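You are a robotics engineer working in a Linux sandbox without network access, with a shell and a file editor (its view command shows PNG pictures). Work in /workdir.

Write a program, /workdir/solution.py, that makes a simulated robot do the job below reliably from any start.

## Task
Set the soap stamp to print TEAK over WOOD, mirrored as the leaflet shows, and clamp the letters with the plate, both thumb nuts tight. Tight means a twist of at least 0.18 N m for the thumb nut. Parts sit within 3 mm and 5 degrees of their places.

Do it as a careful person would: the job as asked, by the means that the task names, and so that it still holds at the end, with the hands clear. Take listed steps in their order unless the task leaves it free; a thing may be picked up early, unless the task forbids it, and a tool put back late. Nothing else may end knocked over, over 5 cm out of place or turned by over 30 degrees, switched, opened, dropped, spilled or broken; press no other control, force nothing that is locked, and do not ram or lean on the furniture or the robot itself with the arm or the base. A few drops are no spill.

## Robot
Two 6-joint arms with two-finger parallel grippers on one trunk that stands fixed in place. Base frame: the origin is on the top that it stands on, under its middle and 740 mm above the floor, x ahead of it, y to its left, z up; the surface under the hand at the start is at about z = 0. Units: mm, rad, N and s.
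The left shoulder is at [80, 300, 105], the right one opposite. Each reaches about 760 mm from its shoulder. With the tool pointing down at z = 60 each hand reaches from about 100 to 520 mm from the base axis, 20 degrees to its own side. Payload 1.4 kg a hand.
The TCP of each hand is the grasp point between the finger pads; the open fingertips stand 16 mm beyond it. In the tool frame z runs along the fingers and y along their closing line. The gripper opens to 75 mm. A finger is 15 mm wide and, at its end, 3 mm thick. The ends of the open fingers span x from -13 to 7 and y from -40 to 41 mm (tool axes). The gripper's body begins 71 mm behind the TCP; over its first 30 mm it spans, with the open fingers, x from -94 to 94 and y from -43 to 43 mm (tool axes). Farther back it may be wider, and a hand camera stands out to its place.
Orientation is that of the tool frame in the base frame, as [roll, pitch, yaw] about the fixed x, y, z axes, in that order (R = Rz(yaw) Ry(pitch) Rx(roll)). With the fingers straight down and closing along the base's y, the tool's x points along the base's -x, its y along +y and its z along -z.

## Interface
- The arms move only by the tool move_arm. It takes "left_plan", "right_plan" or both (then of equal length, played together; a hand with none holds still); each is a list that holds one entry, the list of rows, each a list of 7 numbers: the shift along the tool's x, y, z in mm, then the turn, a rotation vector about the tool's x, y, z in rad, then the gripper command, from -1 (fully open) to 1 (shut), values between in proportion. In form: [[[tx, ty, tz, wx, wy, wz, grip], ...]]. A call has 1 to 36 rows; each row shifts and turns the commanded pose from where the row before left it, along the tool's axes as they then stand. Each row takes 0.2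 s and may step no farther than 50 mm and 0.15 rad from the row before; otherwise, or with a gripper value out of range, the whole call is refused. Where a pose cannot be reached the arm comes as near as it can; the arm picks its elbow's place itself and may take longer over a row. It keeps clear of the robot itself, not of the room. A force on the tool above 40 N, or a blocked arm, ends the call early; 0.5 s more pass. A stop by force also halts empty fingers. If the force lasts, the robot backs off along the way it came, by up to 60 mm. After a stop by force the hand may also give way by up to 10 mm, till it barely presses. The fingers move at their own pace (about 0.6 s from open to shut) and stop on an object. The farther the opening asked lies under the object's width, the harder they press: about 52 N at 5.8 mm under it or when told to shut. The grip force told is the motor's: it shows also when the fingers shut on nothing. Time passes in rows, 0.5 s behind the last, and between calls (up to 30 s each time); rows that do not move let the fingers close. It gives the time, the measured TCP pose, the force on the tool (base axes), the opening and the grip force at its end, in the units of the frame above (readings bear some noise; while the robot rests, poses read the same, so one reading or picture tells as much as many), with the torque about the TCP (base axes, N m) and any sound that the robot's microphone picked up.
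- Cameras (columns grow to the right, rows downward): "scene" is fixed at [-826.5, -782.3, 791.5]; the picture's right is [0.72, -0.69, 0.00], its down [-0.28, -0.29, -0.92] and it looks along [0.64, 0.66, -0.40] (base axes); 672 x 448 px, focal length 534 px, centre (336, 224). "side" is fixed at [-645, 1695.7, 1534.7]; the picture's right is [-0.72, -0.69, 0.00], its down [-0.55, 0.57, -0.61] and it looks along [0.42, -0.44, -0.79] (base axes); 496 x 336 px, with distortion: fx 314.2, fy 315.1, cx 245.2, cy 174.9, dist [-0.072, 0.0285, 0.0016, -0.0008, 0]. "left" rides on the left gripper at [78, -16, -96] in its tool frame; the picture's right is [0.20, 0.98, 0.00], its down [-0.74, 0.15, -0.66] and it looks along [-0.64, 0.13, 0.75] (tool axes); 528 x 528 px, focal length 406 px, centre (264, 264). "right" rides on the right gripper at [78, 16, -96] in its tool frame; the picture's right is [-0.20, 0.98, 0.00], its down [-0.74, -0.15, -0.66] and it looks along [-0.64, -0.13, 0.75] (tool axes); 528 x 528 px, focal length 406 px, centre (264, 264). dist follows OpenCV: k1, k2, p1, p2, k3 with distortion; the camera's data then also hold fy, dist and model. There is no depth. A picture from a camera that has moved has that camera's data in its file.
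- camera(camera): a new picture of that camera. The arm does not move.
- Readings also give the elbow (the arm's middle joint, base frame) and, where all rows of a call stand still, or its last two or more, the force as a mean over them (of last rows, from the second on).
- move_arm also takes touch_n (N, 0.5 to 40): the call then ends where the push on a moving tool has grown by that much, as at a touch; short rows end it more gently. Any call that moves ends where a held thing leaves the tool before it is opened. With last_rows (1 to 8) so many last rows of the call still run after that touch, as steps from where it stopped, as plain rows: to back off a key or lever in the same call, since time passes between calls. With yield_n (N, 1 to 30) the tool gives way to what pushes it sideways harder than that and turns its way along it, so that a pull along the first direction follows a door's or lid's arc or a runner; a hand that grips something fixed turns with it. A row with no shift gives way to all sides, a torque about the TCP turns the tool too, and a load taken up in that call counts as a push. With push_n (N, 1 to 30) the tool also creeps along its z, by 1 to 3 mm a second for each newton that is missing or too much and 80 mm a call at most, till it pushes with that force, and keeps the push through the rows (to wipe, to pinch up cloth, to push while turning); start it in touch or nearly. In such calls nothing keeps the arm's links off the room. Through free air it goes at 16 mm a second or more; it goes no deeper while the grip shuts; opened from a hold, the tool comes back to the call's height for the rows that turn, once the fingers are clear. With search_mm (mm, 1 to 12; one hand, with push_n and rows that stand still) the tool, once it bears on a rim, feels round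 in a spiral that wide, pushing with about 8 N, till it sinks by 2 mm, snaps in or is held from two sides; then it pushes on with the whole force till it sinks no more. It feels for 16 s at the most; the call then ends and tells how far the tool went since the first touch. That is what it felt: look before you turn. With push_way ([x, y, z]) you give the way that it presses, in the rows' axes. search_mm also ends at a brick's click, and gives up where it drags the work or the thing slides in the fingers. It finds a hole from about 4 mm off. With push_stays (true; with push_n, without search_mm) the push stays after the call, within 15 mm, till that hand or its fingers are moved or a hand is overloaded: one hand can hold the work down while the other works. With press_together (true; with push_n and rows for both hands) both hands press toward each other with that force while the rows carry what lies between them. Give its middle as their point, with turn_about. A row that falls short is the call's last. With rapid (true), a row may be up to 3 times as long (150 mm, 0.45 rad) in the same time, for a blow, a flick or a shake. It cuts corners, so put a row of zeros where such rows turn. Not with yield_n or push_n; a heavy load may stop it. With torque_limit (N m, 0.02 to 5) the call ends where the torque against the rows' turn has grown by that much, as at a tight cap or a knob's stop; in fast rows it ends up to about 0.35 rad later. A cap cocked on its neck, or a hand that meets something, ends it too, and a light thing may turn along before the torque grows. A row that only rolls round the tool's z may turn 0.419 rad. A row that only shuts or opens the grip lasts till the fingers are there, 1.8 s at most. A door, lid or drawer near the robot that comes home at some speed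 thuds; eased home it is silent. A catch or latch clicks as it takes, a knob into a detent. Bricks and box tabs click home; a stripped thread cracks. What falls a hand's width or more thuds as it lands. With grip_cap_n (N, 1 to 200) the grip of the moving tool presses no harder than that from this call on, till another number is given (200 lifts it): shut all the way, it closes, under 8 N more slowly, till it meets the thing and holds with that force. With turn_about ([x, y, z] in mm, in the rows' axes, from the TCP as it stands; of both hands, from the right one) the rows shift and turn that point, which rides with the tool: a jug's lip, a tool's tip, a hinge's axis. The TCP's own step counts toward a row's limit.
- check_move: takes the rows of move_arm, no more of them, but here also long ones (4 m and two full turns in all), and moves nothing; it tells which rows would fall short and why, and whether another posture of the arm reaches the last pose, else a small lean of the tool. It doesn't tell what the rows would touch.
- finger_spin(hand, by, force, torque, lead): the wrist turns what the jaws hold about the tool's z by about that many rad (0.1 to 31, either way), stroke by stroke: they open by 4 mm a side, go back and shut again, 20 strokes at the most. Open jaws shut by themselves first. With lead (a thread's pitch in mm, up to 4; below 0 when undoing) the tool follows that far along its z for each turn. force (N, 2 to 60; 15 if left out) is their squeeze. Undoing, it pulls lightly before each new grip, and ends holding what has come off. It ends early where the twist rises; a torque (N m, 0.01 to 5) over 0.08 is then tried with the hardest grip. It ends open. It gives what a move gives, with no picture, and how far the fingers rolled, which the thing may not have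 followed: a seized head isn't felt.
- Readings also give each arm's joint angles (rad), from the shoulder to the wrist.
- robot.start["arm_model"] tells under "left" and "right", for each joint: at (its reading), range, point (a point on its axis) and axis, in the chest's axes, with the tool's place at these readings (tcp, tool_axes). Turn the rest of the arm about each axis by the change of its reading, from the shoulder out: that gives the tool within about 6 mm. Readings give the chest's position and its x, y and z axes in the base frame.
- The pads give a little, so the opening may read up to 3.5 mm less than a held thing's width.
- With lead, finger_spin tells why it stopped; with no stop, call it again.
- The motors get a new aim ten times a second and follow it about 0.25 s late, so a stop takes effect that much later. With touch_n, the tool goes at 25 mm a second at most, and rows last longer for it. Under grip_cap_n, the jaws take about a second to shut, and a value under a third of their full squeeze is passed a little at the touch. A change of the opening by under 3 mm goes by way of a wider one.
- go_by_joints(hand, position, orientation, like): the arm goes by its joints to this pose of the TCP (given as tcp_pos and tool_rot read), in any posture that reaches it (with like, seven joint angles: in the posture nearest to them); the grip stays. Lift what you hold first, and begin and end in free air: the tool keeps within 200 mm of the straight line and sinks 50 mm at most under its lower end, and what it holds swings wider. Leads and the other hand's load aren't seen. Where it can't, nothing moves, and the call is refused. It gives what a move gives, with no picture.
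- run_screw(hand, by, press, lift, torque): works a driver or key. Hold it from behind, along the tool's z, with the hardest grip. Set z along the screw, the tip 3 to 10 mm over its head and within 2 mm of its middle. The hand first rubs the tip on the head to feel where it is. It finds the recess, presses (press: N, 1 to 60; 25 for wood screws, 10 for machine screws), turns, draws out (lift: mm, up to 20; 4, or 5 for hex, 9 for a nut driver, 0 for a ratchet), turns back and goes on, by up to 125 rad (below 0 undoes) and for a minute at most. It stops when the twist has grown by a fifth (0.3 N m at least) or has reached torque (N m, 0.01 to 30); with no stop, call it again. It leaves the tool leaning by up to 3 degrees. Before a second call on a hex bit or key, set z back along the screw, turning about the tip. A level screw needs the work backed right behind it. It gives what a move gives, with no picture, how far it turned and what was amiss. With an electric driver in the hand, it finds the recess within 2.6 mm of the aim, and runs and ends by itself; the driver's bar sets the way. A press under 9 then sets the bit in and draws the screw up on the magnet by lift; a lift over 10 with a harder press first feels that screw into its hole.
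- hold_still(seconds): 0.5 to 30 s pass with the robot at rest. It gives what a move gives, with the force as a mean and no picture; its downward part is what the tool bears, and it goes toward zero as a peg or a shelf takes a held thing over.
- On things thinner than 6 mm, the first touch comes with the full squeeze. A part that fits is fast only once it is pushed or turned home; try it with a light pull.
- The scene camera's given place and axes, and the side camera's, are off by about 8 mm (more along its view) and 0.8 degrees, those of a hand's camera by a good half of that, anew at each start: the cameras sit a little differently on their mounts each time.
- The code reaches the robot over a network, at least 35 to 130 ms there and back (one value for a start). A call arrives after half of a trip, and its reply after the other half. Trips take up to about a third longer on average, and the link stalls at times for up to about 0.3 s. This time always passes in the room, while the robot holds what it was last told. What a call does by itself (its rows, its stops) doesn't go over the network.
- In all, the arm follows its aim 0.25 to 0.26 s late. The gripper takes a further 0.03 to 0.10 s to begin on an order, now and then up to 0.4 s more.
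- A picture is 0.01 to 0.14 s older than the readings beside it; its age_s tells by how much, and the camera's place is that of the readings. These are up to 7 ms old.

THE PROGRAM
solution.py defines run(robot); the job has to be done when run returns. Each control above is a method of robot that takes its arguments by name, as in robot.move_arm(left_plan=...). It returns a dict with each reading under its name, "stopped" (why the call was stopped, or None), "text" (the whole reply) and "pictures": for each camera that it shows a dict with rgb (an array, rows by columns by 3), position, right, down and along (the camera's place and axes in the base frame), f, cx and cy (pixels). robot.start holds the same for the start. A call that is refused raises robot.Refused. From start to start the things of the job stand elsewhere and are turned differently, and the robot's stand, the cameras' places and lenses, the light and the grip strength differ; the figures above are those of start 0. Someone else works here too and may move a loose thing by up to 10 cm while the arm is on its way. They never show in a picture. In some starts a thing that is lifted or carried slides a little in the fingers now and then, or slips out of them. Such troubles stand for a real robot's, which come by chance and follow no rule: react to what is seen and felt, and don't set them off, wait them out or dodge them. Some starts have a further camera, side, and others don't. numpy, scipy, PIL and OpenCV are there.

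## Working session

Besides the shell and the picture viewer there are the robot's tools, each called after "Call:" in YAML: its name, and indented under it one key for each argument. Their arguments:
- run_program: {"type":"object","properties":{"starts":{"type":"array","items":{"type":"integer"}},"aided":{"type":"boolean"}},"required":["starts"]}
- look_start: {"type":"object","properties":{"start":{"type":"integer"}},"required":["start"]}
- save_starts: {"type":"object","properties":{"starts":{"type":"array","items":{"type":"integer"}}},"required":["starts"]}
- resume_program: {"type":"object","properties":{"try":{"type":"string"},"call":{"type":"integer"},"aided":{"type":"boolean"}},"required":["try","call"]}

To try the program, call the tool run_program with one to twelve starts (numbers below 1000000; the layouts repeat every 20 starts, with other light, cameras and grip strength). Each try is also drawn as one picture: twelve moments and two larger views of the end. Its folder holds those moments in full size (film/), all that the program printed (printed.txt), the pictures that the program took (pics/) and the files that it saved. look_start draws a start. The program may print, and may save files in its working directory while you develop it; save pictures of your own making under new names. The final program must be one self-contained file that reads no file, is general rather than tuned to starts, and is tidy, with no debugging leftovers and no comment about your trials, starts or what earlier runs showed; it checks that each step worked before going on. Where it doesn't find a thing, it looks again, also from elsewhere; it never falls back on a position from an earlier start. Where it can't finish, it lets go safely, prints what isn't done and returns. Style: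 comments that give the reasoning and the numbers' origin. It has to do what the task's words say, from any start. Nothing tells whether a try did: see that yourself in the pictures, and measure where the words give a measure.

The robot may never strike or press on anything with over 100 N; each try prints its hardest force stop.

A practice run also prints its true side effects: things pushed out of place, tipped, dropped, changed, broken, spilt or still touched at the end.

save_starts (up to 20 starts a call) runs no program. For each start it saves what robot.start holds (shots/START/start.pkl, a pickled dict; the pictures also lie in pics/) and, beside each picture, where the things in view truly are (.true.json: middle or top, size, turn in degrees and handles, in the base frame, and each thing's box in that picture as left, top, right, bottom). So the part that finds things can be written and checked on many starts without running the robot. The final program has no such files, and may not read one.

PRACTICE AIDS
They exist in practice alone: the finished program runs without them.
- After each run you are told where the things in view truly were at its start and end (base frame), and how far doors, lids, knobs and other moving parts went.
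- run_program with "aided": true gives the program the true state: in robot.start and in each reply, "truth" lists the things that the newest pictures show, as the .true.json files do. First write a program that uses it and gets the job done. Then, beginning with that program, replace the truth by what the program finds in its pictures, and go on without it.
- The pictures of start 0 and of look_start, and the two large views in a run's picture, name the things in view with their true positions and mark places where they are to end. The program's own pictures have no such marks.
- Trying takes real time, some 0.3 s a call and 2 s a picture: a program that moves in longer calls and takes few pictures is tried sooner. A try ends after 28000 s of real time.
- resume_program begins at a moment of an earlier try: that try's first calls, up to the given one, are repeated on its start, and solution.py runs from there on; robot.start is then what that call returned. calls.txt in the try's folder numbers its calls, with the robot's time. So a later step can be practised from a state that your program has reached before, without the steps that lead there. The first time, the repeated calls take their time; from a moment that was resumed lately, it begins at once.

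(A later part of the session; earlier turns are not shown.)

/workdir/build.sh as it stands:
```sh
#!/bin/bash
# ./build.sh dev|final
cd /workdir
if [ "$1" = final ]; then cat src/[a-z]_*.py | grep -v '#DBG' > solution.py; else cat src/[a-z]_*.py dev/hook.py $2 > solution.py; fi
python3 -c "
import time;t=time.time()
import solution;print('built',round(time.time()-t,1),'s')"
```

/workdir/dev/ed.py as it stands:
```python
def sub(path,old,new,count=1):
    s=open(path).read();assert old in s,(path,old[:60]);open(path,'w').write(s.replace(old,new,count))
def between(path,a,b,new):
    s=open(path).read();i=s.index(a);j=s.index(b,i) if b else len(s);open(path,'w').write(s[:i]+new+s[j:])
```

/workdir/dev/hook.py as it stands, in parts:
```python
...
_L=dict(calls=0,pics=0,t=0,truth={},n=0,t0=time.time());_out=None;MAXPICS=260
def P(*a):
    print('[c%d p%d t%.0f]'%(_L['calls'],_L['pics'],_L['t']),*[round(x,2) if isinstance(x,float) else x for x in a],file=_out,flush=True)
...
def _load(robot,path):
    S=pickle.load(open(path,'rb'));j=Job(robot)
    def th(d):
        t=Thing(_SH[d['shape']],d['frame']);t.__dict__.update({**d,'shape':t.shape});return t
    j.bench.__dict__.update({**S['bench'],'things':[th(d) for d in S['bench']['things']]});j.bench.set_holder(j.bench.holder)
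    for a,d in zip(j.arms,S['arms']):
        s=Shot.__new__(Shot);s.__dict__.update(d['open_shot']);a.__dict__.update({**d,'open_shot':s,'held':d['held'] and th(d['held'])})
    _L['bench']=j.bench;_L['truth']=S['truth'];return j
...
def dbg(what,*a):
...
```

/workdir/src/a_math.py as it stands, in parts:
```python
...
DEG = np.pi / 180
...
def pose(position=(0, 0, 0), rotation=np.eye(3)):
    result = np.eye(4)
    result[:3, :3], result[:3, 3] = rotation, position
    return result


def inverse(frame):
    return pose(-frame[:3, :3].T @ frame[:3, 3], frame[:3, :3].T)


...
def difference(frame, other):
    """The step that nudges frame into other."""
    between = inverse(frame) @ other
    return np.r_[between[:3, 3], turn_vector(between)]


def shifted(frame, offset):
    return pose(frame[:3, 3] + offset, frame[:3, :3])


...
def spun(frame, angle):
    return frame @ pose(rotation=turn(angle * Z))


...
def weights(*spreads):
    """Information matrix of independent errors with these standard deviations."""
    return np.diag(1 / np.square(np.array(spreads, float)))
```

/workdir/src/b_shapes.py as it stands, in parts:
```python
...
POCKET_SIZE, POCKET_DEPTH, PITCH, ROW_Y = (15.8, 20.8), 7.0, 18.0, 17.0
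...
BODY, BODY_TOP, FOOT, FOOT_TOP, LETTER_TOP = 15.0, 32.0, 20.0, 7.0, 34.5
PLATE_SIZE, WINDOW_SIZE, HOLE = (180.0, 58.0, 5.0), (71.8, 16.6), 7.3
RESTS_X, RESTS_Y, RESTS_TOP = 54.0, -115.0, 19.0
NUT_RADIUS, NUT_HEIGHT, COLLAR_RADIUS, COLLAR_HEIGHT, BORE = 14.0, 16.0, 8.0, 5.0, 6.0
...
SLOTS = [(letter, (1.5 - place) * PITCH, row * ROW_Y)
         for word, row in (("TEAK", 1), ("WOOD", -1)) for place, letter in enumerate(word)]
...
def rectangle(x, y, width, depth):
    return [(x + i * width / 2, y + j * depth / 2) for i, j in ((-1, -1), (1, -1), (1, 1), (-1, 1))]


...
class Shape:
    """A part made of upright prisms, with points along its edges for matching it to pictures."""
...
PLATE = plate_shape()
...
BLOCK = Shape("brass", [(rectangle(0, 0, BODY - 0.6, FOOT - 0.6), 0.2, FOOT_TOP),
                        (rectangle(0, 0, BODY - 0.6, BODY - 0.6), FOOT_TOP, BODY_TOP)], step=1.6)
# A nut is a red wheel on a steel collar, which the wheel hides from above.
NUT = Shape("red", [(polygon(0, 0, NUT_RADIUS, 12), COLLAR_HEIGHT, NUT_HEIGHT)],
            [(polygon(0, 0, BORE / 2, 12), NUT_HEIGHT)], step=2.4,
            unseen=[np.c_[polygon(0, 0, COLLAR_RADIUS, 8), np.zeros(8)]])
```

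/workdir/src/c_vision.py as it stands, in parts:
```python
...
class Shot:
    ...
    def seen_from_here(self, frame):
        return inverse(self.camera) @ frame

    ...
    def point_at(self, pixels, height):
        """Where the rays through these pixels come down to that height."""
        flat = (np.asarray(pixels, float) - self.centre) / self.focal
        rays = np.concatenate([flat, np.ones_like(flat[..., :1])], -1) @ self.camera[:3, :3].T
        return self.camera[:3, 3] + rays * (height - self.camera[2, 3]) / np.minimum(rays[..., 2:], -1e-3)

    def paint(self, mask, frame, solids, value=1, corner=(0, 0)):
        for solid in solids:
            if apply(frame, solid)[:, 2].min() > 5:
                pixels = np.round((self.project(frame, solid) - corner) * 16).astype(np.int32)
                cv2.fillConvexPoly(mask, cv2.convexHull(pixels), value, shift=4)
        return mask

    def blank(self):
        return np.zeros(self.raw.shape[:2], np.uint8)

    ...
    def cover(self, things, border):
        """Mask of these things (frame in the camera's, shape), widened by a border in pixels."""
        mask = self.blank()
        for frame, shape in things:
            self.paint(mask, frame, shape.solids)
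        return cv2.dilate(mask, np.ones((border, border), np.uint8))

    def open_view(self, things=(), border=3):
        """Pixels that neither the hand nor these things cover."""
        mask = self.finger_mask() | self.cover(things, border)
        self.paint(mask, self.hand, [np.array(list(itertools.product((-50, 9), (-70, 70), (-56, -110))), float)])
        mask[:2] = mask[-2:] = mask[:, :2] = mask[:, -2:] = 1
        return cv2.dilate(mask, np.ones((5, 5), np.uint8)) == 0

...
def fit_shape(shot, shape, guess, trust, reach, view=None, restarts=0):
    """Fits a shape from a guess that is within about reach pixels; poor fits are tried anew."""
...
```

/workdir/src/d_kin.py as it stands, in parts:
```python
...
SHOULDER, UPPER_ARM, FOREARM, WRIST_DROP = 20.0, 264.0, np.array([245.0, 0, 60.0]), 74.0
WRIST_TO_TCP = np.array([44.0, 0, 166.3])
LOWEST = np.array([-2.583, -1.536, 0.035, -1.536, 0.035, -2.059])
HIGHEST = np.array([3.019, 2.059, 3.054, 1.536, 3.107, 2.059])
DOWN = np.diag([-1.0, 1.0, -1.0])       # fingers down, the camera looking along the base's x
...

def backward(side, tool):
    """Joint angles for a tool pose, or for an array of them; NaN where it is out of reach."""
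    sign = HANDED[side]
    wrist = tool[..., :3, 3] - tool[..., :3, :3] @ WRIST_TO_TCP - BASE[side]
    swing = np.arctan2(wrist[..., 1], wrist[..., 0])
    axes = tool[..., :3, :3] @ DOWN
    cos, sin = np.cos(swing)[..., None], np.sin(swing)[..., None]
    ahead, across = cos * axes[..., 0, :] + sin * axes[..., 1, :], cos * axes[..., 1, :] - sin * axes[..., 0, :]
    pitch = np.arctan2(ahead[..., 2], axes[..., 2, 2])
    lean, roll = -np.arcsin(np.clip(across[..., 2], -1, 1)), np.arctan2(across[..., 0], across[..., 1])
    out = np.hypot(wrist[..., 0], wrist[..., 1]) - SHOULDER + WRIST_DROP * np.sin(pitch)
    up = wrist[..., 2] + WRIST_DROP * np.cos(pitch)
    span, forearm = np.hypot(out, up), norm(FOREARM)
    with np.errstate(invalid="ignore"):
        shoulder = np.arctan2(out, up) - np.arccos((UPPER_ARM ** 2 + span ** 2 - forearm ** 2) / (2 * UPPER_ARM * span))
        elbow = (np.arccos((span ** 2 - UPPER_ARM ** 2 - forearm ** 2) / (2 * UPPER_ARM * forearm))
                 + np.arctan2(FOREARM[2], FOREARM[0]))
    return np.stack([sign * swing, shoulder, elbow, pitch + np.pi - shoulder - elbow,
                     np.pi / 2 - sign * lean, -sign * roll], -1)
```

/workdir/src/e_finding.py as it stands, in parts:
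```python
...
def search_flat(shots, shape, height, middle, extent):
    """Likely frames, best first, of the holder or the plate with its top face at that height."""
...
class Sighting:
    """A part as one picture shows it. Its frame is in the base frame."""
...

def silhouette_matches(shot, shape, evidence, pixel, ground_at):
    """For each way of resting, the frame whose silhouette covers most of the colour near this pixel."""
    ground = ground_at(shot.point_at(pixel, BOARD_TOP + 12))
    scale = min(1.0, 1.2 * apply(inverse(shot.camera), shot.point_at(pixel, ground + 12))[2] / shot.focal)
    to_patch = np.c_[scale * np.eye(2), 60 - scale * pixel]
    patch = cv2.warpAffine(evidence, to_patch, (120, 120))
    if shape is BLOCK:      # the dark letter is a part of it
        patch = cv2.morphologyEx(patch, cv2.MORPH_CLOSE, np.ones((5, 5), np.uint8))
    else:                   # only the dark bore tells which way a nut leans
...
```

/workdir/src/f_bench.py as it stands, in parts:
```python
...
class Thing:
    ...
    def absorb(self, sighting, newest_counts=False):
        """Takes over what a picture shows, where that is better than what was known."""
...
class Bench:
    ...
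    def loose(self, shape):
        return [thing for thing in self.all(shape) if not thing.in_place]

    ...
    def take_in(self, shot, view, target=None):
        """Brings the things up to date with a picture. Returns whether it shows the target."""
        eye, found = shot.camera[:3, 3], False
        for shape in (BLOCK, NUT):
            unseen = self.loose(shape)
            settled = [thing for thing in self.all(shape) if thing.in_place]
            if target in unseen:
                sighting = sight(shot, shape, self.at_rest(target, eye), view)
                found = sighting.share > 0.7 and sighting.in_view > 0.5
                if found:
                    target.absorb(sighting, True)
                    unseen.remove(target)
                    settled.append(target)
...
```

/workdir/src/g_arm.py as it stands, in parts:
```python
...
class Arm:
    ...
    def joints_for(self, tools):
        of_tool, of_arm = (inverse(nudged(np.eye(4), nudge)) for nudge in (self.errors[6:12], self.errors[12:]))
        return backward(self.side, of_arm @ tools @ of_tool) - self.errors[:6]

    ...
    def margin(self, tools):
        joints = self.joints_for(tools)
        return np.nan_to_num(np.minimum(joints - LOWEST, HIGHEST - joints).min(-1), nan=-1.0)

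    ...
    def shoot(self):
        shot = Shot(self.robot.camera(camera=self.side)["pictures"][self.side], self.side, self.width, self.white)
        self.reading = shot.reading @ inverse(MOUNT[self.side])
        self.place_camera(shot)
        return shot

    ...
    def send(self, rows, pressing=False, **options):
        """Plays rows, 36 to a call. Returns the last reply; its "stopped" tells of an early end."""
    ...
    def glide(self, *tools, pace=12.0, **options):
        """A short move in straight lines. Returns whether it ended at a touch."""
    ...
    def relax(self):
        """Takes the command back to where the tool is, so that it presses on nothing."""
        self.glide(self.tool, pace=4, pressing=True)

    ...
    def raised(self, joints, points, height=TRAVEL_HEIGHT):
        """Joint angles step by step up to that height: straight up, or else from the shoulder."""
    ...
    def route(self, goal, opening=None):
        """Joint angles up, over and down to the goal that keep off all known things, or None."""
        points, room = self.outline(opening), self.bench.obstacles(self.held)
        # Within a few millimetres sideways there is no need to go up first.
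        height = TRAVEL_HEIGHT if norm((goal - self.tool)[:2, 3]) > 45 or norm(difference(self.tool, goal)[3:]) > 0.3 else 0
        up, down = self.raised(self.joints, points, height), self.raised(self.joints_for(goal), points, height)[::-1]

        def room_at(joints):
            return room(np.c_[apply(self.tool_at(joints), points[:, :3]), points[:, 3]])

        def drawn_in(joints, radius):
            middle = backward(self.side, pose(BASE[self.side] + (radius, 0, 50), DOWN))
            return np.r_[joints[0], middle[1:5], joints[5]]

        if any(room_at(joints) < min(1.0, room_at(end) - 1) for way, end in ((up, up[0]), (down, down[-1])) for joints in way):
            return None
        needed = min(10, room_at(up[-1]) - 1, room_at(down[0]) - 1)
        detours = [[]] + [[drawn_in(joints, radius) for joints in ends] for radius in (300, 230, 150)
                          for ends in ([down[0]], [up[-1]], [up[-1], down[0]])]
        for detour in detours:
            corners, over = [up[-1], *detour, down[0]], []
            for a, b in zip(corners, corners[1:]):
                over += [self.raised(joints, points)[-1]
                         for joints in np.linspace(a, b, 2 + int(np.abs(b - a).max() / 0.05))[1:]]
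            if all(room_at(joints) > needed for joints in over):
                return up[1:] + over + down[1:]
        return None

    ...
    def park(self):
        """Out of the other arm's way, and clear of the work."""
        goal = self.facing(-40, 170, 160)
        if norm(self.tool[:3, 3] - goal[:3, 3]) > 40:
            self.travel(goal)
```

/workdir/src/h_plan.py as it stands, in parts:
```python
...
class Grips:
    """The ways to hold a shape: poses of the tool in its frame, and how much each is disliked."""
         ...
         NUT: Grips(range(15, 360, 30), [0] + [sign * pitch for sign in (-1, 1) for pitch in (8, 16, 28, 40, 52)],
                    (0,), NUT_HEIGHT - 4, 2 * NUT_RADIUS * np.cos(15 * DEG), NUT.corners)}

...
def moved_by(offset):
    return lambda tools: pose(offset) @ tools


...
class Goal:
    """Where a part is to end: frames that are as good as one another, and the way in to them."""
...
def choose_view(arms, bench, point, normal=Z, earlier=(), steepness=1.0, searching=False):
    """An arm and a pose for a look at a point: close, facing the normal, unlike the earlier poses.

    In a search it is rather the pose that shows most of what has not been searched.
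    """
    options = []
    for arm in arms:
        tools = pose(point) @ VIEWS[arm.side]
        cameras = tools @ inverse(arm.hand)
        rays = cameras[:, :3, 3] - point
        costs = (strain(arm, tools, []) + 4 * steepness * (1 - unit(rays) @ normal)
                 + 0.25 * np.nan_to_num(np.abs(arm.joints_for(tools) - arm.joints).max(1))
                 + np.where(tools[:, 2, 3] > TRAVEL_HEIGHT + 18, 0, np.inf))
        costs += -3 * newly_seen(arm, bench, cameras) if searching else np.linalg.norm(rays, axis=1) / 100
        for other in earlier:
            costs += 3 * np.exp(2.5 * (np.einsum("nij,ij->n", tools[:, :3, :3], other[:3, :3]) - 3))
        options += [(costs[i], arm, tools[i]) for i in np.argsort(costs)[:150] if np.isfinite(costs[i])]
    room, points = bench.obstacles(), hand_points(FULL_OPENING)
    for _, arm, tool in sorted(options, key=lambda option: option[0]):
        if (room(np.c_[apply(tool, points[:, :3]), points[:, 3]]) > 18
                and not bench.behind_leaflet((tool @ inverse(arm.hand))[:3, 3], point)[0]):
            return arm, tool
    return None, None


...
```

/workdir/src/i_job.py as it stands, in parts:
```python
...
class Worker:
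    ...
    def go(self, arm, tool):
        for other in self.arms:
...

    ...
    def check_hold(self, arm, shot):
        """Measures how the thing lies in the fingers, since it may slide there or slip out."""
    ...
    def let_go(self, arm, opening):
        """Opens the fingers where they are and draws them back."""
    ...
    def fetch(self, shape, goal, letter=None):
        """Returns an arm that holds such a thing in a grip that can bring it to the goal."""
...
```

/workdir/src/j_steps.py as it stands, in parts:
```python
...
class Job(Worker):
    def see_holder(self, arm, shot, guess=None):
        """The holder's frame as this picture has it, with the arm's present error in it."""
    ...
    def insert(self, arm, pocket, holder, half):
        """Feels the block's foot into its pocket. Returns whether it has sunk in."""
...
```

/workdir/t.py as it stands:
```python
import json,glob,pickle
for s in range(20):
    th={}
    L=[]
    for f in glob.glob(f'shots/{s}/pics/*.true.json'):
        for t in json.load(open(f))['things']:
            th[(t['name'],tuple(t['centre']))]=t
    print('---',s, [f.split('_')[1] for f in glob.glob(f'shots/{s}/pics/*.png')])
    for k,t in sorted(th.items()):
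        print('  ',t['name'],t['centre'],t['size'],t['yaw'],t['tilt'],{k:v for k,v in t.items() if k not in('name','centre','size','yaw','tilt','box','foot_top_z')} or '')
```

```bash
cd /workdir; grep -n "" runs/010_start7/log.txt | grep -vE " (over|touch|slid|RESULT) | down \[|fit holder|LAG" | cut -d: -f2- | sed -n '28,125p' | cut -c1-175
```

```text
[c52 p26 t93]      right direct grip [ 4.5 -0.  35.2] z [-0.28  0.   -0.96] joints [ 15.  10. 112.  47.  98.  49.] cpu 14
[c54 p27 t107]   take T 3.87 w5.3 [-0.56 -0.44  1.96] [ 0.29  4.1  -4.83] | true  t  d=[ 0.3 -0.9  1.1] yaw 142.0 tilt 0
[c56 p28 t110]   take T 3.68 w5.4 [ 0.5  -0.98  1.06] [ 0.45  2.1  -5.66] | true  t  d=[ 0.2 -0.1  0.3] yaw 142.0 tilt 0
[c58 p29 t113]   take T 3.75 w5.3 [-1.66  0.43 -0.23] [ 0.09  1.58 -4.88] | true  t  d=[ 1.2 -2.6 -1.1] yaw 142.0 tilt 0
[c60 p30 t115]   take T 3.73 w5.3 [-0.8   0.16  0.67] [ 0.51  1.84 -5.9 ] | true  t  d=[ 0.7 -1.8 -0.2] yaw 142.0 tilt 0
[c63 p30 t121]   grip w 13.0 miss [-0.31  0.2   1.6 ] [ 0.08 -0.18 -0.07] f [ 0.5 -1.1  2.7]
[c65 p31 t122]   fit hold 0.41 29 [ 1.04 -0.58 -0.5 ] [-0.15  0.45  0.27]
[c67 p32 t129]   fit hold 0.42 27 [ 0.02 -0.28 -0.07] [ 0.91 -0.05 -0.72]
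[c75 p34 t144]   fit hold 0.37 23 [-0.07  0.39 -0.  ] [ 0.31  0.11 -0.47]
[c75 p34 t144]   fit hold 0.88 84 [-1.41  1.07 -9.72] [-0.79  0.23  1.15]
[c83 p36 t159]   fit hold 0.71 67 [-0.4   0.14 -0.55] [-0.44 -0.26 -0.04]
[c145 p58 t316] PLAN brass E 0.55 w3.2 [434. 174.  25.] yaw 98 tilt 0 | true  e  d=[ 0.  -0.2 -0.6] yaw 99.0 tilt 0
[c145 p58 t316]      left direct grip [-4.5  0.  36. ] z [ 0.  0. -1.] joints [ 13.  25.  92.  63.  91. 110.] cpu 24
[c147 p59 t319]   take E 1.23 w5.2 [-0.55  0.24  0.51] [ 0.51 -0.97 -0.  ] | true  e  d=[ 0.1 -1.  -0.1] yaw 99.0 tilt 0
[c149 p60 t322]   take E 1.04 w5.0 [ 0.52  0.45 -1.93] [ 0.65 -0.91  0.36] | true  e  d=[-0.3  0.  -2.5] yaw 99.0 tilt 0
[c151 p61 t323]   take E 0.98 w5.4 [ 0.94  0.12 -1.53] [ 0.65 -0.94  0.76] | true  e  d=[-0.   0.5 -2.1] yaw 99.0 tilt 0
[c153 p62 t325]   take E 0.96 w5.3 [ 1.57 -0.28 -1.26] [ 0.6  -0.97  0.63] | true  e  d=[ 0.3  1.2 -1.8] yaw 99.0 tilt 0
[c156 p62 t330]   grip w 13.3 miss [-0.68  0.53  0.23] [0.01 0.04 0.2 ] f [-0.3 -0.2  2.3]
[c158 p63 t331]   fit hold 0.85 34 [-0.31 -0.5  -0.09] [ 0.19  0.24 -0.13]
[c159 p63 t334] move_arm stop: stopped in row 9 (left hand): the held thing left the tool; the commanded pose is now the measured one | stopped in row 9 (left hand): the held 
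[c159 p63 t334] SETBACK stopped in row 9 (left hand): the held thing left the tool; the commanded pose is now the measured one
[c169 p67 t358] PLAN brass W 0.13 w3.4 [444. 142.  19.] yaw -160 tilt 90 | true  e  d=[-0.1  2.5  1.9] yaw -66.0 tilt 90
[c169 p67 t358]      left relay grip [ -0.  -13.8  22.4] z [0.   0.99 0.1 ] joints [ 26.  38.  74.  63.  88. -45.] cpu 29
[c173 p68 t373]   take W 0.13 w4.9 [1.61 0.4  0.17] [ 0.76 -0.42 -0.55] | true  e  d=[-1.5  1.8  1.7] yaw -66.0 tilt 90
[c175 p69 t375]   take W 0.13 w5.2 [1.84 0.7  0.2 ] [ 0.7  -0.18 -1.53] | true  e  d=[-1.7  1.7  1.4] yaw -66.0 tilt 90
[c177 p70 t377]   take W 0.13 w5.2 [ 0.88  0.62 -1.02] [ 0.71 -0.51 -1.29] | true  e  d=[-1.2  3.2  1.5] yaw -66.0 tilt 90
[c179 p71 t378]   take W 0.13 w5.1 [ 0.51  0.16 -1.19] [ 0.68 -0.77 -0.72] | true  e  d=[-0.8  3.5  1.9] yaw -66.0 tilt 90
[c182 p71 t384]   grip w 13.0 miss [0.85 0.04 0.42] [-0.09  0.26 -0.19] f [ 1.3 -0.5  3.5]
[c184 p72 t386]   fit hold 0.42 31 [-1.5   0.07 -1.97] [ 0.44  0.79 -0.48]
[c186 p73 t394]   fit hold 0.47 29 [ 0.17  0.07 -0.02] [ 0.12 -0.25 -0.26]
[c187 p73 t396]   down at [416. 145.  29.] dz 3.64 f [1.2 0.1 8.1]
[c197 p76 t417] PLAN brass E 0.24 w4.0 [414. 138.  15.] yaw -98 tilt 91 | true  e  d=[ 1.2 -1.7 -2.5] yaw 78.0 tilt 90
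[c197 p76 t417]      left relay grip [-13.    0.   33.2] z [ 0.77 -0.   -0.64] joints [ 11.  26.  97.  54.  51. -88.] cpu 34
[c199 p77 t421]   take E 0.62 w4.8 [-1.75  1.73  2.27] [-0.01  0.05  0.23] | true  e  d=[-0.2  0.8 -0.8] yaw 78.0 tilt 90
[c201 p78 t424]   take E 0.86 w5.1 [-1.88  1.68  0.42] [-0.02 -0.16 -0.57] | true  e  d=[-0.5 -1.1 -0.6] yaw 78.0 tilt 90
[c203 p79 t425]   take E 1.07 w5.0 [-1.89  1.75  0.61] [ 0.08 -0.19 -0.65] | true  e  d=[-0.5 -0.9 -0.6] yaw 78.0 tilt 90
[c205 p80 t427]   take E 1.29 w5.2 [-1.66  1.56  0.22] [-0.33 -0.11 -0.96] | true  e  d=[-0.5 -1.3 -0.8] yaw 78.0 tilt 90
[c208 p80 t433]   grip w 13.0 miss [ 2.02 -1.21  1.48] [ 0.13  0.17 -0.26] f [0.6 0.6 1.2]
[c210 p81 t434]   fit hold 0.85 39 [ 0.49 -1.35  1.18] [ 0.06 -0.21 -0.13]
[c213 p82 t443]   fit hold 0.72 33 [-0.08  0.14 -0.15] [-0.28  0.15  0.1 ]
[c214 p82 t446]   down at [413. 128.  40.] dz 3.68 f [-0.6  2.2  4.1]
[c217 p82 t449] PLAN brass E 1.29 w2.0 [411. 120.  25.] yaw -105 tilt 0 | true  e  d=[-0.1 -0.7 -0.9] yaw 77.0 tilt 0
[c217 p82 t449]      left direct grip [-6.   0.  35.7] z [ 0.14  0.   -0.99] joints [ 29.  29.  85.  63.  83. -76.] cpu 36
[c219 p83 t456]   take E 0.21 w4.7 [ 0.82  0.09 -1.12] [   1.     -0.11 -178.36] | true  e  d=[-0.2 -1.4 -2. ] yaw 77.0 tilt 0
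[c219 p83 t456] SETBACK it lies otherwise than it seemed to
[c222 p84 t460] PLAN brass E 1.88 w4.5 [412. 120.  23.] yaw 76 tilt 1 | true  e  d=[ 0.2 -0.4 -3.2] yaw 77.0 tilt 0
[c222 p84 t460]      left direct grip [-6.   0.  35.7] z [ 0.14  0.   -0.99] joints [ 25.  28.  87.  65. 100. 100.] cpu 36
[c224 p85 t468]   take E 2.50 w5.3 [1.03 0.01 2.48] [ 1.54 -1.09 -0.09] | true  e  d=[ 0.7  0.2 -0.7] yaw 77.0 tilt 0
[c226 p86 t470]   take E 2.08 w5.1 [ 1.56 -0.11  1.76] [ 1.85 -1.06 -0.19] | true  e  d=[ 1.1  0.7 -1.4] yaw 77.0 tilt 0
[c228 p87 t472]   take E 1.83 w5.4 [1.92 0.2  1.39] [ 1.71 -0.96  0.05] | true  e  d=[ 0.8  1.1 -1.8] yaw 77.0 tilt 0
[c230 p88 t474]   take E 1.65 w5.1 [1.73 0.21 1.57] [ 1.65 -1.    0.26] | true  e  d=[ 0.8  0.9 -1.6] yaw 77.0 tilt 0
[c233 p88 t479]   grip w 13.0 miss [0.36 0.24 1.55] [ 0.12 -0.11  0.33] f [-0.6 -0.3  1.6]
[c235 p89 t480]   fit hold 0.85 41 [-0.79 -0.03  0.03] [ 0.16  1.35 -0.  ]
[c238 p90 t489]   fit hold 1.00 27 [ 0.26 -0.    0.07] [-0.19  0.08  0.39]
[c246 p92 t503]   fit hold 1.00 39 [ 0.45 -0.04 -0.49] [-0.16 -1.   -0.05]
[c254 p94 t518]   fit hold 0.97 36 [ 0.25  0.   -0.14] [-0.02 -0.3  -0.19]
[c262 p95 t534] PLAN brass A 5.91 w5.4 [ 403. -147.   27.] yaw -110 tilt 1 | true  a  d=[-0.4 -2.1  0.7] yaw -109.0 tilt 0
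[c262 p95 t534]      right direct grip [ 2.8 -0.  34.4] z [-0.41  0.   -0.91] joints [ 21.  16. 104.  40.  70. -46.] cpu 39
[c265 p96 t544]   take A 6.09 w4.6 [-5.25 -0.28 -4.03] [-1.68  1.05  0.43] | true  a  d=[ 1.5  2.5 -3.3] yaw -109.0 tilt 0
[c267 p97 t546]   take A 5.88 w4.5 [-4.09 -0.12 -3.04] [-1.   -1.01 -1.81] | true  a  d=[ 1.2  1.9 -2.3] yaw -109.0 tilt 0
[c269 p98 t548]   take A 5.62 w5.1 [-4.22  0.07 -3.04] [-0.86  1.1  -0.31] | true  a  d=[ 1.2  1.4 -2.3] yaw -109.0 tilt 0
[c271 p99 t550]   take A 5.43 w5.1 [-3.35  1.25 -3.64] [-1.28 -0.2  -0.09] | true  a  d=[ 2.3  0.5 -2.9] yaw -109.0 tilt 0
[c274 p99 t556]   grip w 13.3 miss [ 1.36 -1.17  0.15] [-0.26  0.06  0.03] f [-2.1 -0.7 -0.6]
[c276 p100 t557]   fit hold 0.70 56 [-0.8   0.07  0.96] [ 0.23 -0.27  0.22]
[c278 p101 t560]   fit hold 0.75 51 [-0.2  -0.38  0.1 ] [-1.36  0.41  1.05]
[c286 p103 t574]   fit hold 0.79 63 [ 0.43 -0.2   0.46] [0.58 0.33 0.41]
[c294 p105 t590]   fit hold 0.81 65 [ 0.5  -0.07  0.52] [0.17 0.47 0.1 ]
[c302 p106 t605] PLAN brass K 3.12 w4.3 [440. -20.  23.] yaw -158 tilt 0 | true  k  d=[-0.2 -1.5 -3.2] yaw -155.0 tilt 0
[c302 p106 t605]      right direct grip [ 2.8 -0.  34.4] z [-0.41  0.   -0.91] joints [37. 34. 80. 40. 93. 15.] cpu 41
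[c304 p107 t609]   take K 3.38 w4.4 [-2.82  1.24  2.23] [ 0.02 -0.83  1.48] | true  k  d=[ 3.1 -1.4 -0.9] yaw -155.0 tilt 0
[c306 p108 t612]   take K 3.86 w4.9 [-2.86  0.72  1.64] [ 0.12 -0.9   2.01] | true  k  d=[ 3.  -0.9 -1.5] yaw -155.0 tilt 0
[c308 p109 t613]   take K 4.28 w4.8 [-2.45  0.09  1.67] [ 0.35 -0.8   2.27] | true  k  d=[ 2.3 -0.4 -1.5] yaw -155.0 tilt 0
[c310 p110 t615]   take K 4.56 w5.4 [-2.72  0.43  2.25] [ 0.31 -0.86  2.03] | true  k  d=[ 2.7 -0.6 -0.9] yaw -155.0 tilt 0
[c313 p110 t621]   grip w 13.3 miss [0.47 0.32 1.3 ] [ 0.09 -0.17 -0.06] f [-1.1 -1.   0.5]
[c315 p111 t622]   fit hold 0.67 58 [ 0.24  1.06 -0.26] [-1.18 -1.19  0.74]
[c317 p112 t627]   fit hold 0.74 50 [-0.18  0.1   0.27] [0.5  1.53 0.12]
[c325 p114 t641]   fit hold 0.68 59 [-0.21 -0.13  0.09] [-0.17  0.76  0.17]
[c333 p116 t656]   fit hold 0.76 66 [ 0.14 -0.15  0.13] [-0.15  0.08  0.48]
[c341 p117 t672] PLAN brass W 2.07 w4.0 [291. 275.  24.] yaw 152 tilt 0 | true  w  d=[-0.6 -0.7 -1.6] yaw 154.0 tilt 0
[c341 p117 t672]      left direct grip [-0.  -1.5 36. ] z [ 0.  0. -1.] joints [  16.   -8.  131.   57.   91. -102.] cpu 44
[c344 p118 t684]   take W 2.25 w4.7 [ 0.49 -0.71  0.08] [-0.43  0.   -2.07] | true  w  d=[-0.7  0.1 -1.5] yaw 154.0 tilt 0
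[c346 p119 t686]   take W 2.57 w5.1 [ 0.82 -1.59  1.3 ] [ 0.11 -1.26 -2.7 ] | true  w  d=[-0.3  1.  -0.3] yaw 154.0 tilt 0
[c348 p120 t688]   take W 2.56 w4.9 [ 0.81 -2.55  2.71] [ 1.07 -0.03  0.29] | true  w  d=[0.  2.2 1.2] yaw 154.0 tilt 0
[c350 p121 t690]   take W 2.57 w5.3 [ 0.75 -2.59  3.07] [0.98 0.19 1.47] | true  w  d=[0.  2.2 1.5] yaw 154.0 tilt 0
[c353 p121 t695]   grip w 14.0 miss [-1.53 -0.67  1.74] [ 0.2  -0.22 -0.05] f [ 0.4 -0.5  0.4]
[c355 p122 t696]   fit hold 0.86 49 [-0.46 -1.12 -0.08] [-1.11  0.06  0.26]
[c356 p122 t700] move_arm stop: stopped in row 14 (left hand): the held thing left the tool; the commanded pose is now the measured one | stopped in row 14 (left hand): the he
[c356 p122 t700] SETBACK stopped in row 14 (left hand): the held thing left the tool; the commanded pose is now the measured one
[c370 p127 t739] PLAN brass A 0.02 w4.5 [306. 278.  19.] yaw -3 tilt 97 | true  w  d=[-1.3 -0.4  0.6] yaw 177.0 tilt 97
[c372 p128 t744] SETBACK no hand can take it
[c377 p130 t758] PLAN brass A 0.09 w4.6 [307. 278.  19.] yaw -4 tilt 97 | true  w  d=[-0.4 -0.1  0.8] yaw 177.0 tilt 97
[c380 p131 t768] SETBACK no hand can take it
[c385 p133 t780] move_arm stop: None | left hand out of reach, approached as far as the arm can: row 16 (row 16: the arm would meet the robot's body; short by 1.0 mm and 0.07 
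[c456 p165 t964] PLAN brass K 0.04 w5.0 [307. 278.  18.] yaw -101 tilt 97 | true  w  d=[-0.3 -0.5  0.3] yaw 177.0 tilt 97
[c459 p166 t974] SETBACK no hand can take it
[c511 p189 t1106] move_arm stop: None | right hand out of reach, approached as far as the arm can: row 7 (row 7: the arm would meet the robot's body; short by 7.0 mm and 0.0 r
[c512 p189 t1107] move_arm stop: None | right hand out of reach, approached as far as the arm can: row 3 (row 3: the arm would meet the robot's body; short by 2.0 mm and 0.052
[c513 p189 t1108] move_arm stop: None | right hand out of reach, approached as far as the arm can: row 2 (row 2: the arm would meet the robot's body; short by 3.0 mm and 0.035
```

```bash
cd /workdir; python3 t.py | awk '/^---/{s=$2} /thumb nut/&&($NF!="0"){print s,$0} /block/&&($NF!="0"){print s,$0} /keeper/{print s,$0}' | cut -c1-120
```

```text
0    keeper plate [282.0, -30.0, 22.0] [180.0, 58.0, 5.0] -90.0 0 
0    letter e block [165.0, 0.0, 9.0] [15.0, 20.0, 34.0] -94.0 97 
1    keeper plate [282.0, 70.0, 22.0] [180.0, 58.0, 5.0] -90.0 0 
2    keeper plate [282.0, -80.0, 22.0] [180.0, 58.0, 5.0] -90.0 0 
2    letter e block [558.0, 252.0, 8.0] [15.0, 20.0, 34.0] -179.0 90 
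3    keeper plate [282.0, -30.0, 22.0] [180.0, 58.0, 5.0] -90.0 0 
3    letter o block [181.0, 47.0, 9.0] [15.0, 20.0, 34.0] -100.0 97 
3    thumb nut [205.0, -155.0, 10.0] [28.0, 28.0, 16.0] 39.0 13 
4    keeper plate [282.0, 70.0, 22.0] [180.0, 58.0, 5.0] -90.0 0 
5    keeper plate [232.0, -30.0, 22.0] [180.0, 58.0, 5.0] -90.0 0 
6    keeper plate [282.0, -30.0, 22.0] [180.0, 58.0, 5.0] -90.0 0 
7    keeper plate [232.0, 20.0, 22.0] [180.0, 58.0, 5.0] -90.0 0 
8    keeper plate [282.0, -30.0, 22.0] [180.0, 58.0, 5.0] -90.0 0 
8    thumb nut [206.0, -169.0, 11.0] [28.0, 28.0, 16.0] 112.0 40 
9    keeper plate [232.0, -30.0, 22.0] [180.0, 58.0, 5.0] -90.0 0 
10    keeper plate [362.0, -175.0, 22.0] [180.0, 58.0, 5.0] -45.0 0 
11    keeper plate [282.0, 70.0, 22.0] [180.0, 58.0, 5.0] -90.0 0 
12    keeper plate [232.0, 120.0, 22.0] [180.0, 58.0, 5.0] -90.0 0 
13    keeper plate [282.0, -30.0, 22.0] [180.0, 58.0, 5.0] -90.0 0 
14    keeper plate [282.0, -80.0, 22.0] [180.0, 58.0, 5.0] -90.0 0 
14    letter o block [180.0, -161.0, 9.0] [15.0, 20.0, 34.0] 63.0 97 
15    keeper plate [282.0, -30.0, 22.0] [180.0, 58.0, 5.0] -90.0 0 
15    thumb nut [209.0, -18.0, 12.0] [28.0, 28.0, 16.0] 24.0 51 
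16    keeper plate [282.0, -80.0, 22.0] [180.0, 58.0, 5.0] -90.0 0 
16    letter w block [192.0, 62.0, 8.0] [15.0, 20.0, 34.0] -24.0 90 
17    keeper plate [282.0, 70.0, 22.0] [180.0, 58.0, 5.0] -90.0 0 
18    keeper plate [282.0, 70.0, 22.0] [180.0, 58.0, 5.0] -90.0 0 
18    letter t block [195.0, -145.0, 8.0] [15.0, 20.0, 34.0] 162.0 90 
19    keeper plate [282.0, 20.0, 22.0] [180.0, 58.0, 5.0] -90.0 0 
19    letter w block [549.0, 269.0, 9.0] [15.0, 20.0, 34.0] 58.0 97 
```

```bash
cd /workdir; python3 - <<'E'
import sys;sys.path.insert(0,'dev')
from ed import *
g='src/g_arm.py'
sub(g,"over += [self.raised(joints, points)[-1]","over += [self.raised(joints, points, height)[-1]")
d='src/d_kin.py'
between(d,'''    with np.errstate(invalid="ignore"):''','''    return np.stack([sign * swing''','''    shoulder = np.arctan2(out, up) - corner_angle(UPPER_ARM, span, forearm)
    elbow = np.pi - corner_angle(UPPER_ARM, forearm, span) + np.arctan2(FOREARM[2], FOREARM[0])
''')
sub(d,'''def backward(side, tool):
    """Joint angles for a tool pose, or for an array of them; NaN where it is out of reach."""''','''def corner_angle(side, other_side, opposite):
    return np.arccos(np.clip((side ** 2 + other_side ** 2 - opposite ** 2) / (2 * side * other_side), -1, 1))


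def backward(side, tool):
    """Joint angles for a tool pose, or for an array of them. Out of reach, the elbow is past its limit."""''')
sub(d,"LOWEST = np.array([-2.583, -1.536, 0.035,","LOWEST = np.array([-2.583, -1.536, 0.45,")
sub(d,"-1.536, 0.035, -2.059])\nHIGHEST","-1.536, 0.035, -2.059])      # at 0.24 the elbow is straight\nHIGHEST")
sub(g,"return np.nan_to_num(np.minimum(joints - LOWEST, HIGHEST - joints).min(-1), nan=-1.0)","return np.minimum(joints - LOWEST, HIGHEST - joints).min(-1)")
h='src/h_plan.py'
sub(h,"np.nan_to_num(np.abs(arm.joints_for(tools) - arm.joints).max(1))","np.abs(arm.joints_for(tools) - arm.joints).max(1)")
sub(h,'''                    (0,), NUT_HEIGHT - 4, 2 * NUT_RADIUS * np.cos(15 * DEG), NUT.corners)}''','''                    (0,), NUT_HEIGHT - 4, 2 * NUT_RADIUS * np.cos(15 * DEG), NUT.corners),
         PLATE: Grips((0, 180), (0, -8, 8, -16, 16), (0, -8, 8), PLATE_SIZE[2] / 2, PLATE_SIZE[1], PLATE.corners)}''')
b='src/b_shapes.py'
sub(b,'''# A nut is a red wheel''','''TYPE = Shape("brass", [(rectangle(x, y, BODY - 0.6, BODY - 0.6), 0, BODY_TOP - POCKET_DEPTH) for _, x, y in SLOTS], step=2.5)
# A nut is a red wheel''')
e='src/e_finding.py'
sub(e,'''def silhouette_matches(''','''def find_plate(shot, view, guess=None):
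    """The plate, at the guess or wherever else the picture shows it; None if it doesn't."""
    def guesses():
        if guess is not None:
            yield guess
        middle = shot.point_at(shot.centre + (0, -100), RESTS_TOP)
        for score, frame in search_flat([shot], PLATE, RESTS_TOP, middle, 200)[:1]:
            if score > 0.2:
                yield frame

    for frame in guesses():
        fit = fit_shape(shot, PLATE, shot.seen_from_here(frame), weights(8, 8, 5, 0.06, 0.04, 0.06), 25, view, restarts=8)
        dbg("fit", "plate", shot, PLATE, fit, shot.seen_from_here(frame))  #DBG
        if fit.share > 0.6 and fit.matched > 40:
            return Sighting(shot, PLATE, fit, view)
    return None


def silhouette_matches(''')
f='src/f_bench.py'
sub(f,'''        for shape in (BLOCK, NUT):
            unseen''','''        if target in self.loose(PLATE):
            sighting = find_plate(shot, view, target.frame)
            found = sighting is not None
            if found:
                target.absorb(sighting, True)
        for shape in (BLOCK, NUT):
            unseen''')
E
cat > dev/x3.py <<'E'
def window_view(shot,plate,border=3):
    """Pixels that neither hand nor plate cover."""
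    covered=shot.paint(shot.blank(),plate,PLATE.solids)
    for side in (-1,1):
        ring=np.array(rectangle(0,side*ROW_Y,*WINDOW_SIZE))
        a,b=(shot.paint(shot.blank(),plate,[np.c_[ring,np.full(4,z)]]) for z in (0,PLATE_SIZE[2]))
        covered&=1-(a&b)
    return shot.open_view()&(cv2.dilate(covered,np.ones((border,border),np.uint8))==0)
def tr(name): 
    t=[t for t in _L['truth'].values() if t['name']==name][0];return t['centre'],t['yaw'],t['tilt'],t['foot_top_z']
def _run(robot):
    st=os.getcwd().split('start')[-1]
    job=_load(robot,f'/workdir/runs/010_start{st}/state_letters.pkl');H=job.bench.holder
    goal=Goal([spun(shifted(H,5*Z),h) for h in (0,np.pi)],[moved_by(32*Z),moved_by(45*Z-45*H[:3,1])],PLATE_SIZE[1]+8,20*DEG)
    arm=job.fetch(PLATE,goal)
    half=[0,np.pi][arm.margin(np.array(goal.frames)@arm.grip).argmax()]
    def tool(hol,x,y,z): return spun(hol@pose((x,y,z)),half)@arm.grip
    def tell(what,hol):
        d=difference(hol,spun(arm.load,half));P('   ',what,d[:3],d[3:]/DEG,'f',hol[:3,:3].T@arm.force);return d
    job.go(arm,tool(H,0,-45,50))
    shot=arm.shoot();job.check_hold(arm,shot);hol=job.see_holder(arm,shot)
    f=fit_shape(shot,TYPE,shot.seen_from_here(hol),weights(1,1,1,.005,.005,.01),5,window_view(shot,shot.hand@inverse(arm.grip)));dbg('fit','type',shot,TYPE,f,shot.seen_from_here(hol))
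    for k in range(9):
        arm.glide(tool(hol,0,0,40),tool(hol,0,0,32),pace=6);tell('over',hol)
        shot=arm.shoot();job.check_hold(arm,shot)
        f=fit_shape(shot,TYPE,shot.seen_from_here(hol),weights(1,1,1,.005,.005,.01),5,window_view(shot,shot.hand@inverse(arm.grip)));dbg('fit','type',shot,TYPE,f,shot.seen_from_here(hol))
        arm.glide(tool(hol,0,0,22),pace=2,pressing=True);d=tell('tops',hol)
        if d[2]>24 and k>=4:
            r=arm.send([[0]*6+[arm.order]]*2,pressing=True,push_n=8,search_mm=4);arm.aim=arm.reading;d=tell('searched',hol)
        if d[2]<24:
            arm.glide(tool(hol,0,0,9),pace=2.5,pressing=True);d=tell('studs',hol)
            if d[2]>12 and k>=4:
                r=arm.send([[0]*6+[arm.order]]*2,pressing=True,push_n=8,search_mm=3);arm.aim=arm.reading;d=tell('searched',hol)
            if d[2]<12:
                arm.glide(tool(hol,0,0,-1),pace=2.5,pressing=True);d=tell('home',hol)
        arm.shoot();P('RESULT',tr('keeper plate'),tr('type holder')[:2])
        if k>=6 and d[2]<7: break
        arm.glide(shifted(arm.tool,(35-d[2])*Z),pace=4,pressing=True)
    arm.relax();thing=arm.held;job.let_go(arm,goal.opening);thing.frame,thing.in_place=H,True
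    arm.glide(shifted(arm.tool,25*Z));arm.shoot();P('RESULT',tr('keeper plate'),tr('letter t block'))
    arm.park();dbg('state',job,'plate')
E
./build.sh dev dev/x3.py
```

```text
built 0.6 s
```

Call:
resume_program:
  try: "010_start5"
  call: 409
  aided: true

```text
start 5: the program ran to its end; ended at 737 s after 10 calls; force stops 0; side effects: st keeper is still touched; picture: runs/011_start5/film.png
truly, at the start (base frame, mm): letter t block middle [252.0, -217.0, 26.0], turned 147.0 degrees; letter e block middle [199.0, 218.0, 26.0], turned -5.0 degrees; letter a block middle [460.0, -260.0, 26.0], turned 25.0 degrees; letter k block middle [448.0, 45.0, 26.0], turned -60.0 degrees; letter w block middle [311.0, 286.0, 26.0], turned 45.0 degrees; letter o block middle [369.0, -251.0, 26.0], turned 122.0 degrees; letter o block middle [175.0, 51.0, 26.0], turned -61.0 degrees; letter d block middle [319.0, -356.0, 26.0], turned 161.0 degrees; keeper plate middle [232.0, -30.0, 22.0], turned -90.0 degrees; thumb nut middle [172.0, -96.0, 17.0], turned 96.0 degrees; thumb nut middle [422.0, -21.0, 17.0], turned 123.0 degrees; letter n block middle [402.0, -305.0, 26.0], turned -90.0 degrees; letter i block middle [337.0, 245.0, 26.0], turned 90.0 degrees; letter l block middle [402.0, 190.0, 26.0], turned -90.0 degrees; type holder middle [347.0, -30.0, 24.0], turned -90.0 degrees; stamp board middle [317.0, -30.0, 10.0], turned -90.0 degrees
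truly, at the end (base frame, mm): letter t block middle [364.0, -57.0, 34.0], turned -90.0 degrees; letter e block middle [365.0, -38.0, 34.0], turned -90.0 degrees; letter a block middle [365.0, -20.0, 34.0], turned -90.0 degrees; letter k block middle [364.0, -2.0, 34.0], turned -90.0 degrees; letter w block middle [330.0, -57.0, 34.0], turned -89.0 degrees; letter o block middle [330.0, -21.0, 34.0], turned 90.0 degrees; letter o block middle [330.0, -39.0, 34.0], turned -90.0 degrees; letter d block middle [330.0, -3.0, 34.0], turned -90.0 degrees; keeper plate middle [300.0, -29.0, 78.0], turned -90.0 degrees; thumb nut middle [172.0, -96.0, 17.0], turned 96.0 degrees; thumb nut middle [422.0, -21.0, 17.0], turned 123.0 degrees; stamp board middle [317.0, -30.0, 10.0], turned -90.0 degrees; type holder middle [347.0, -30.0, 24.0], turned -90.0 degrees; letter l block middle [402.0, 190.0, 26.0], turned -90.0 degrees; letter i block middle [337.0, 245.0, 26.0], turned 90.0 degrees; leaflet middle [582.0, -30.0, 133.0], turned -90.0 degrees
<run_path>.Setback: the holder is not made out
```

```bash
cd /workdir; cat runs/011_start5/log.txt | cut -c1-175 | head -14; ls runs/011_start5 runs/011_start5/pics | head -40; python3 dev/ov.py 011_start5 1:plate 2:plate 3:hold 4:holder w=520 cols=2 g=0.8
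```

```text
[c0 p0 t722] PLAN steel None 0.00 w0.0 [222. -32.  22.] yaw -91 tilt 0 | true  pl d=[ 0.  -0.  -0.5] yaw -90.0 tilt 0
[c0 p0 t722]      right direct grip [ 1.5 -0.  13.5] z [ 0.  0. -1.] joints [ 64.  20. 101.  55.  91. -28.] cpu 1
[c2 p1 t728]   fit plate 0.88 152 [-1.64 -0.7  -2.14] [-0.28  0.43  0.08]
[c2 p1 t728]   take None 0.00 w1.9 [-1.64 -0.7  -2.14] [-0.28  0.43  0.08] | true  pl d=[-0.7  1.6 -2.6] yaw -90.0 tilt 0
[c4 p2 t730]   fit plate 0.85 194 [0.19 0.59 0.24] [ 0.15 -0.11 -0.08]
[c4 p2 t730]   take None 0.00 w3.7 [-1.45 -0.1  -1.9 ] [-0.13  0.32  0.  ] | true  pl d=[-0.1  1.4 -2.4] yaw -90.0 tilt 0
[c6 p2 t733]   grip w 57.3 miss [0.23 0.98 1.27] [0.01 0.02 0.01] f [ 0.7 -0.7  1. ]
[c8 p3 t734]   fit hold 0.72 134 [0.29 1.75 0.61] [ 0.08  0.24 -0.06]
[c10 p4 t737]   fit hold 0.57 113 [0.17 0.01 0.12] [-0.15 -0.41  0.04]
[c10 p4 t737]   fit holder 1.00 10 [ 0.74  0.68 -0.34] [ 0.02 -0.18  0.04]
[c10 p4 t737] Traceback (most recent call last):
  File "solution.py", line 1861, in run
    try: _run(Spy(robot))
         ~~~~^^^^^^^^^^^^
runs/011_start5:
calls.txt
film
film.png
log.txt
meta.pkl
o001_plate.jpg
o002_plate.jpg
o003_hold.jpg
o004_hold.jpg
o004_holder.jpg
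pics
printed.txt
solution.py

runs/011_start5/pics:
461_right.json
461_right.png
463_right.json
463_right.png
467_right.json
467_right.png
469_right.json
469_right.png
```

View /workdir/pics/m.png

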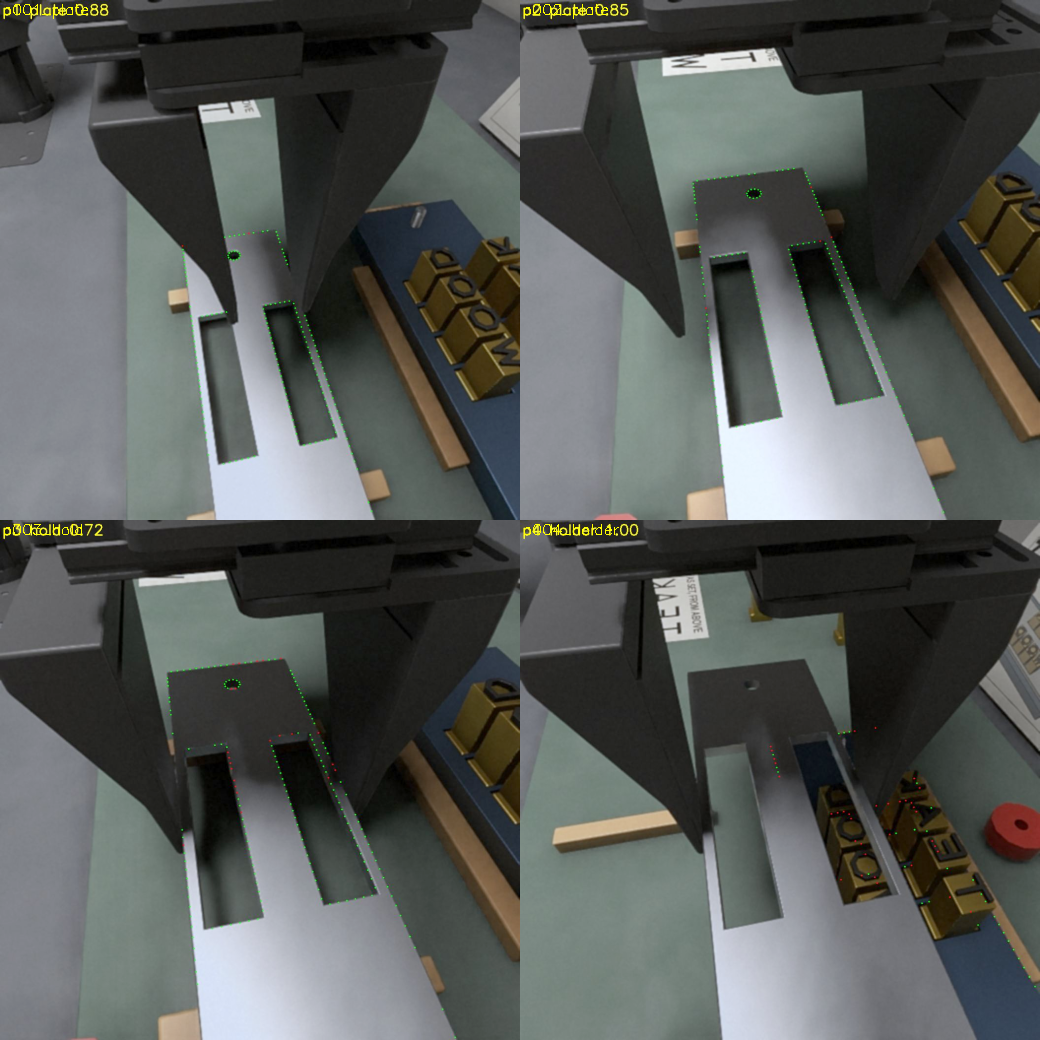

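```bash
cd /workdir; python3 - <<'E'
import sys;sys.path.insert(0,'dev')
from ed import *
x='dev/x3.py'
between(x,"    job.go(arm,tool(H,0,-45,50))","    for k in range(9):","    job.go(arm,tool(H,0,0,40));hol=H\n")
sub(x,"""weights(1,1,1,.005,.005,.01),5,window_view(shot,shot.hand@inverse(arm.grip)));dbg('fit','type',shot,TYPE,f,shot.seen_from_here(hol))
""","""weights(2,2,1,.005,.005,.01),8,window_view(shot,shot.hand@inverse(arm.grip)),restarts=4);dbg('fit','type',shot,TYPE,f,shot.seen_from_here(H))
        hol=shot.camera@f.frame if f.share>.4 else H
""")
sub(x,"f=fit_shape(shot,TYPE,shot.seen_from_here(hol)","f=fit_shape(shot,TYPE,shot.seen_from_here(H)")
sub(x,"arm.glide(tool(hol,0,0,40),tool(hol,0,0,32),pace=6)","arm.glide(tool(hol,0,0,38),tool(hol,0,0,33),pace=6)")
E
./build.sh dev dev/x3.py
```

```text
built 0.6 s
```

Call:
resume_program:
  try: "010_start5"
  call: 409
  aided: true

```text
start 5: the program ran to its end; ended at 864 s after 61 calls; force stops 0; side effects: none; picture: runs/012_start5/film.png
truly, at the start (base frame, mm): letter t block middle [252.0, -217.0, 26.0], turned 147.0 degrees; letter e block middle [199.0, 218.0, 26.0], turned -5.0 degrees; letter a block middle [460.0, -260.0, 26.0], turned 25.0 degrees; letter k block middle [448.0, 45.0, 26.0], turned -60.0 degrees; letter w block middle [311.0, 286.0, 26.0], turned 45.0 degrees; letter o block middle [369.0, -251.0, 26.0], turned 122.0 degrees; letter o block middle [175.0, 51.0, 26.0], turned -61.0 degrees; letter d block middle [319.0, -356.0, 26.0], turned 161.0 degrees; keeper plate middle [232.0, -30.0, 22.0], turned -90.0 degrees; thumb nut middle [172.0, -96.0, 17.0], turned 96.0 degrees; thumb nut middle [422.0, -21.0, 17.0], turned 123.0 degrees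; letter n block middle [402.0, -305.0, 26.0], turned -90.0 degrees; letter i block middle [337.0, 245.0, 26.0], turned 90.0 degrees; letter l block middle [402.0, 190.0, 26.0], turned -90.0 degrees; type holder middle [347.0, -30.0, 24.0], turned -90.0 degrees; stamp board middle [317.0, -30.0, 10.0], turned -90.0 degrees
truly, at the end (base frame, mm): letter t block middle [364.0, -57.0, 34.0], turned -90.0 degrees; letter e block middle [364.0, -39.0, 34.0], turned -90.0 degrees; letter a block middle [364.0, -21.0, 34.0], turned -90.0 degrees; letter k block middle [364.0, -3.0, 34.0], turned -90.0 degrees; letter w block middle [330.0, -57.0, 34.0], turned -90.0 degrees; letter o block middle [330.0, -21.0, 34.0], turned 90.0 degrees; letter o block middle [330.0, -39.0, 34.0], turned -90.0 degrees; letter d block middle [330.0, -4.0, 34.0], turned -90.0 degrees; keeper plate middle [347.0, -31.0, 28.0], turned -89.0 degrees; thumb nut middle [172.0, -96.0, 17.0], turned 96.0 degrees; thumb nut middle [422.0, -21.0, 17.0], turned 123.0 degrees; type holder middle [347.0, -30.0, 24.0], turned -90.0 degrees; stamp board middle [317.0, -30.0, 10.0], turned -90.0 degrees; letter l block middle [402.0, 190.0, 26.0], turned -90.0 degrees; leaflet middle [582.0, -30.0, 133.0], turned -90.0 degrees; letter i block middle [337.0, 245.0, 26.0], turned 90.0 degrees
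<run_path>.Setback: that pose is out of reach
```

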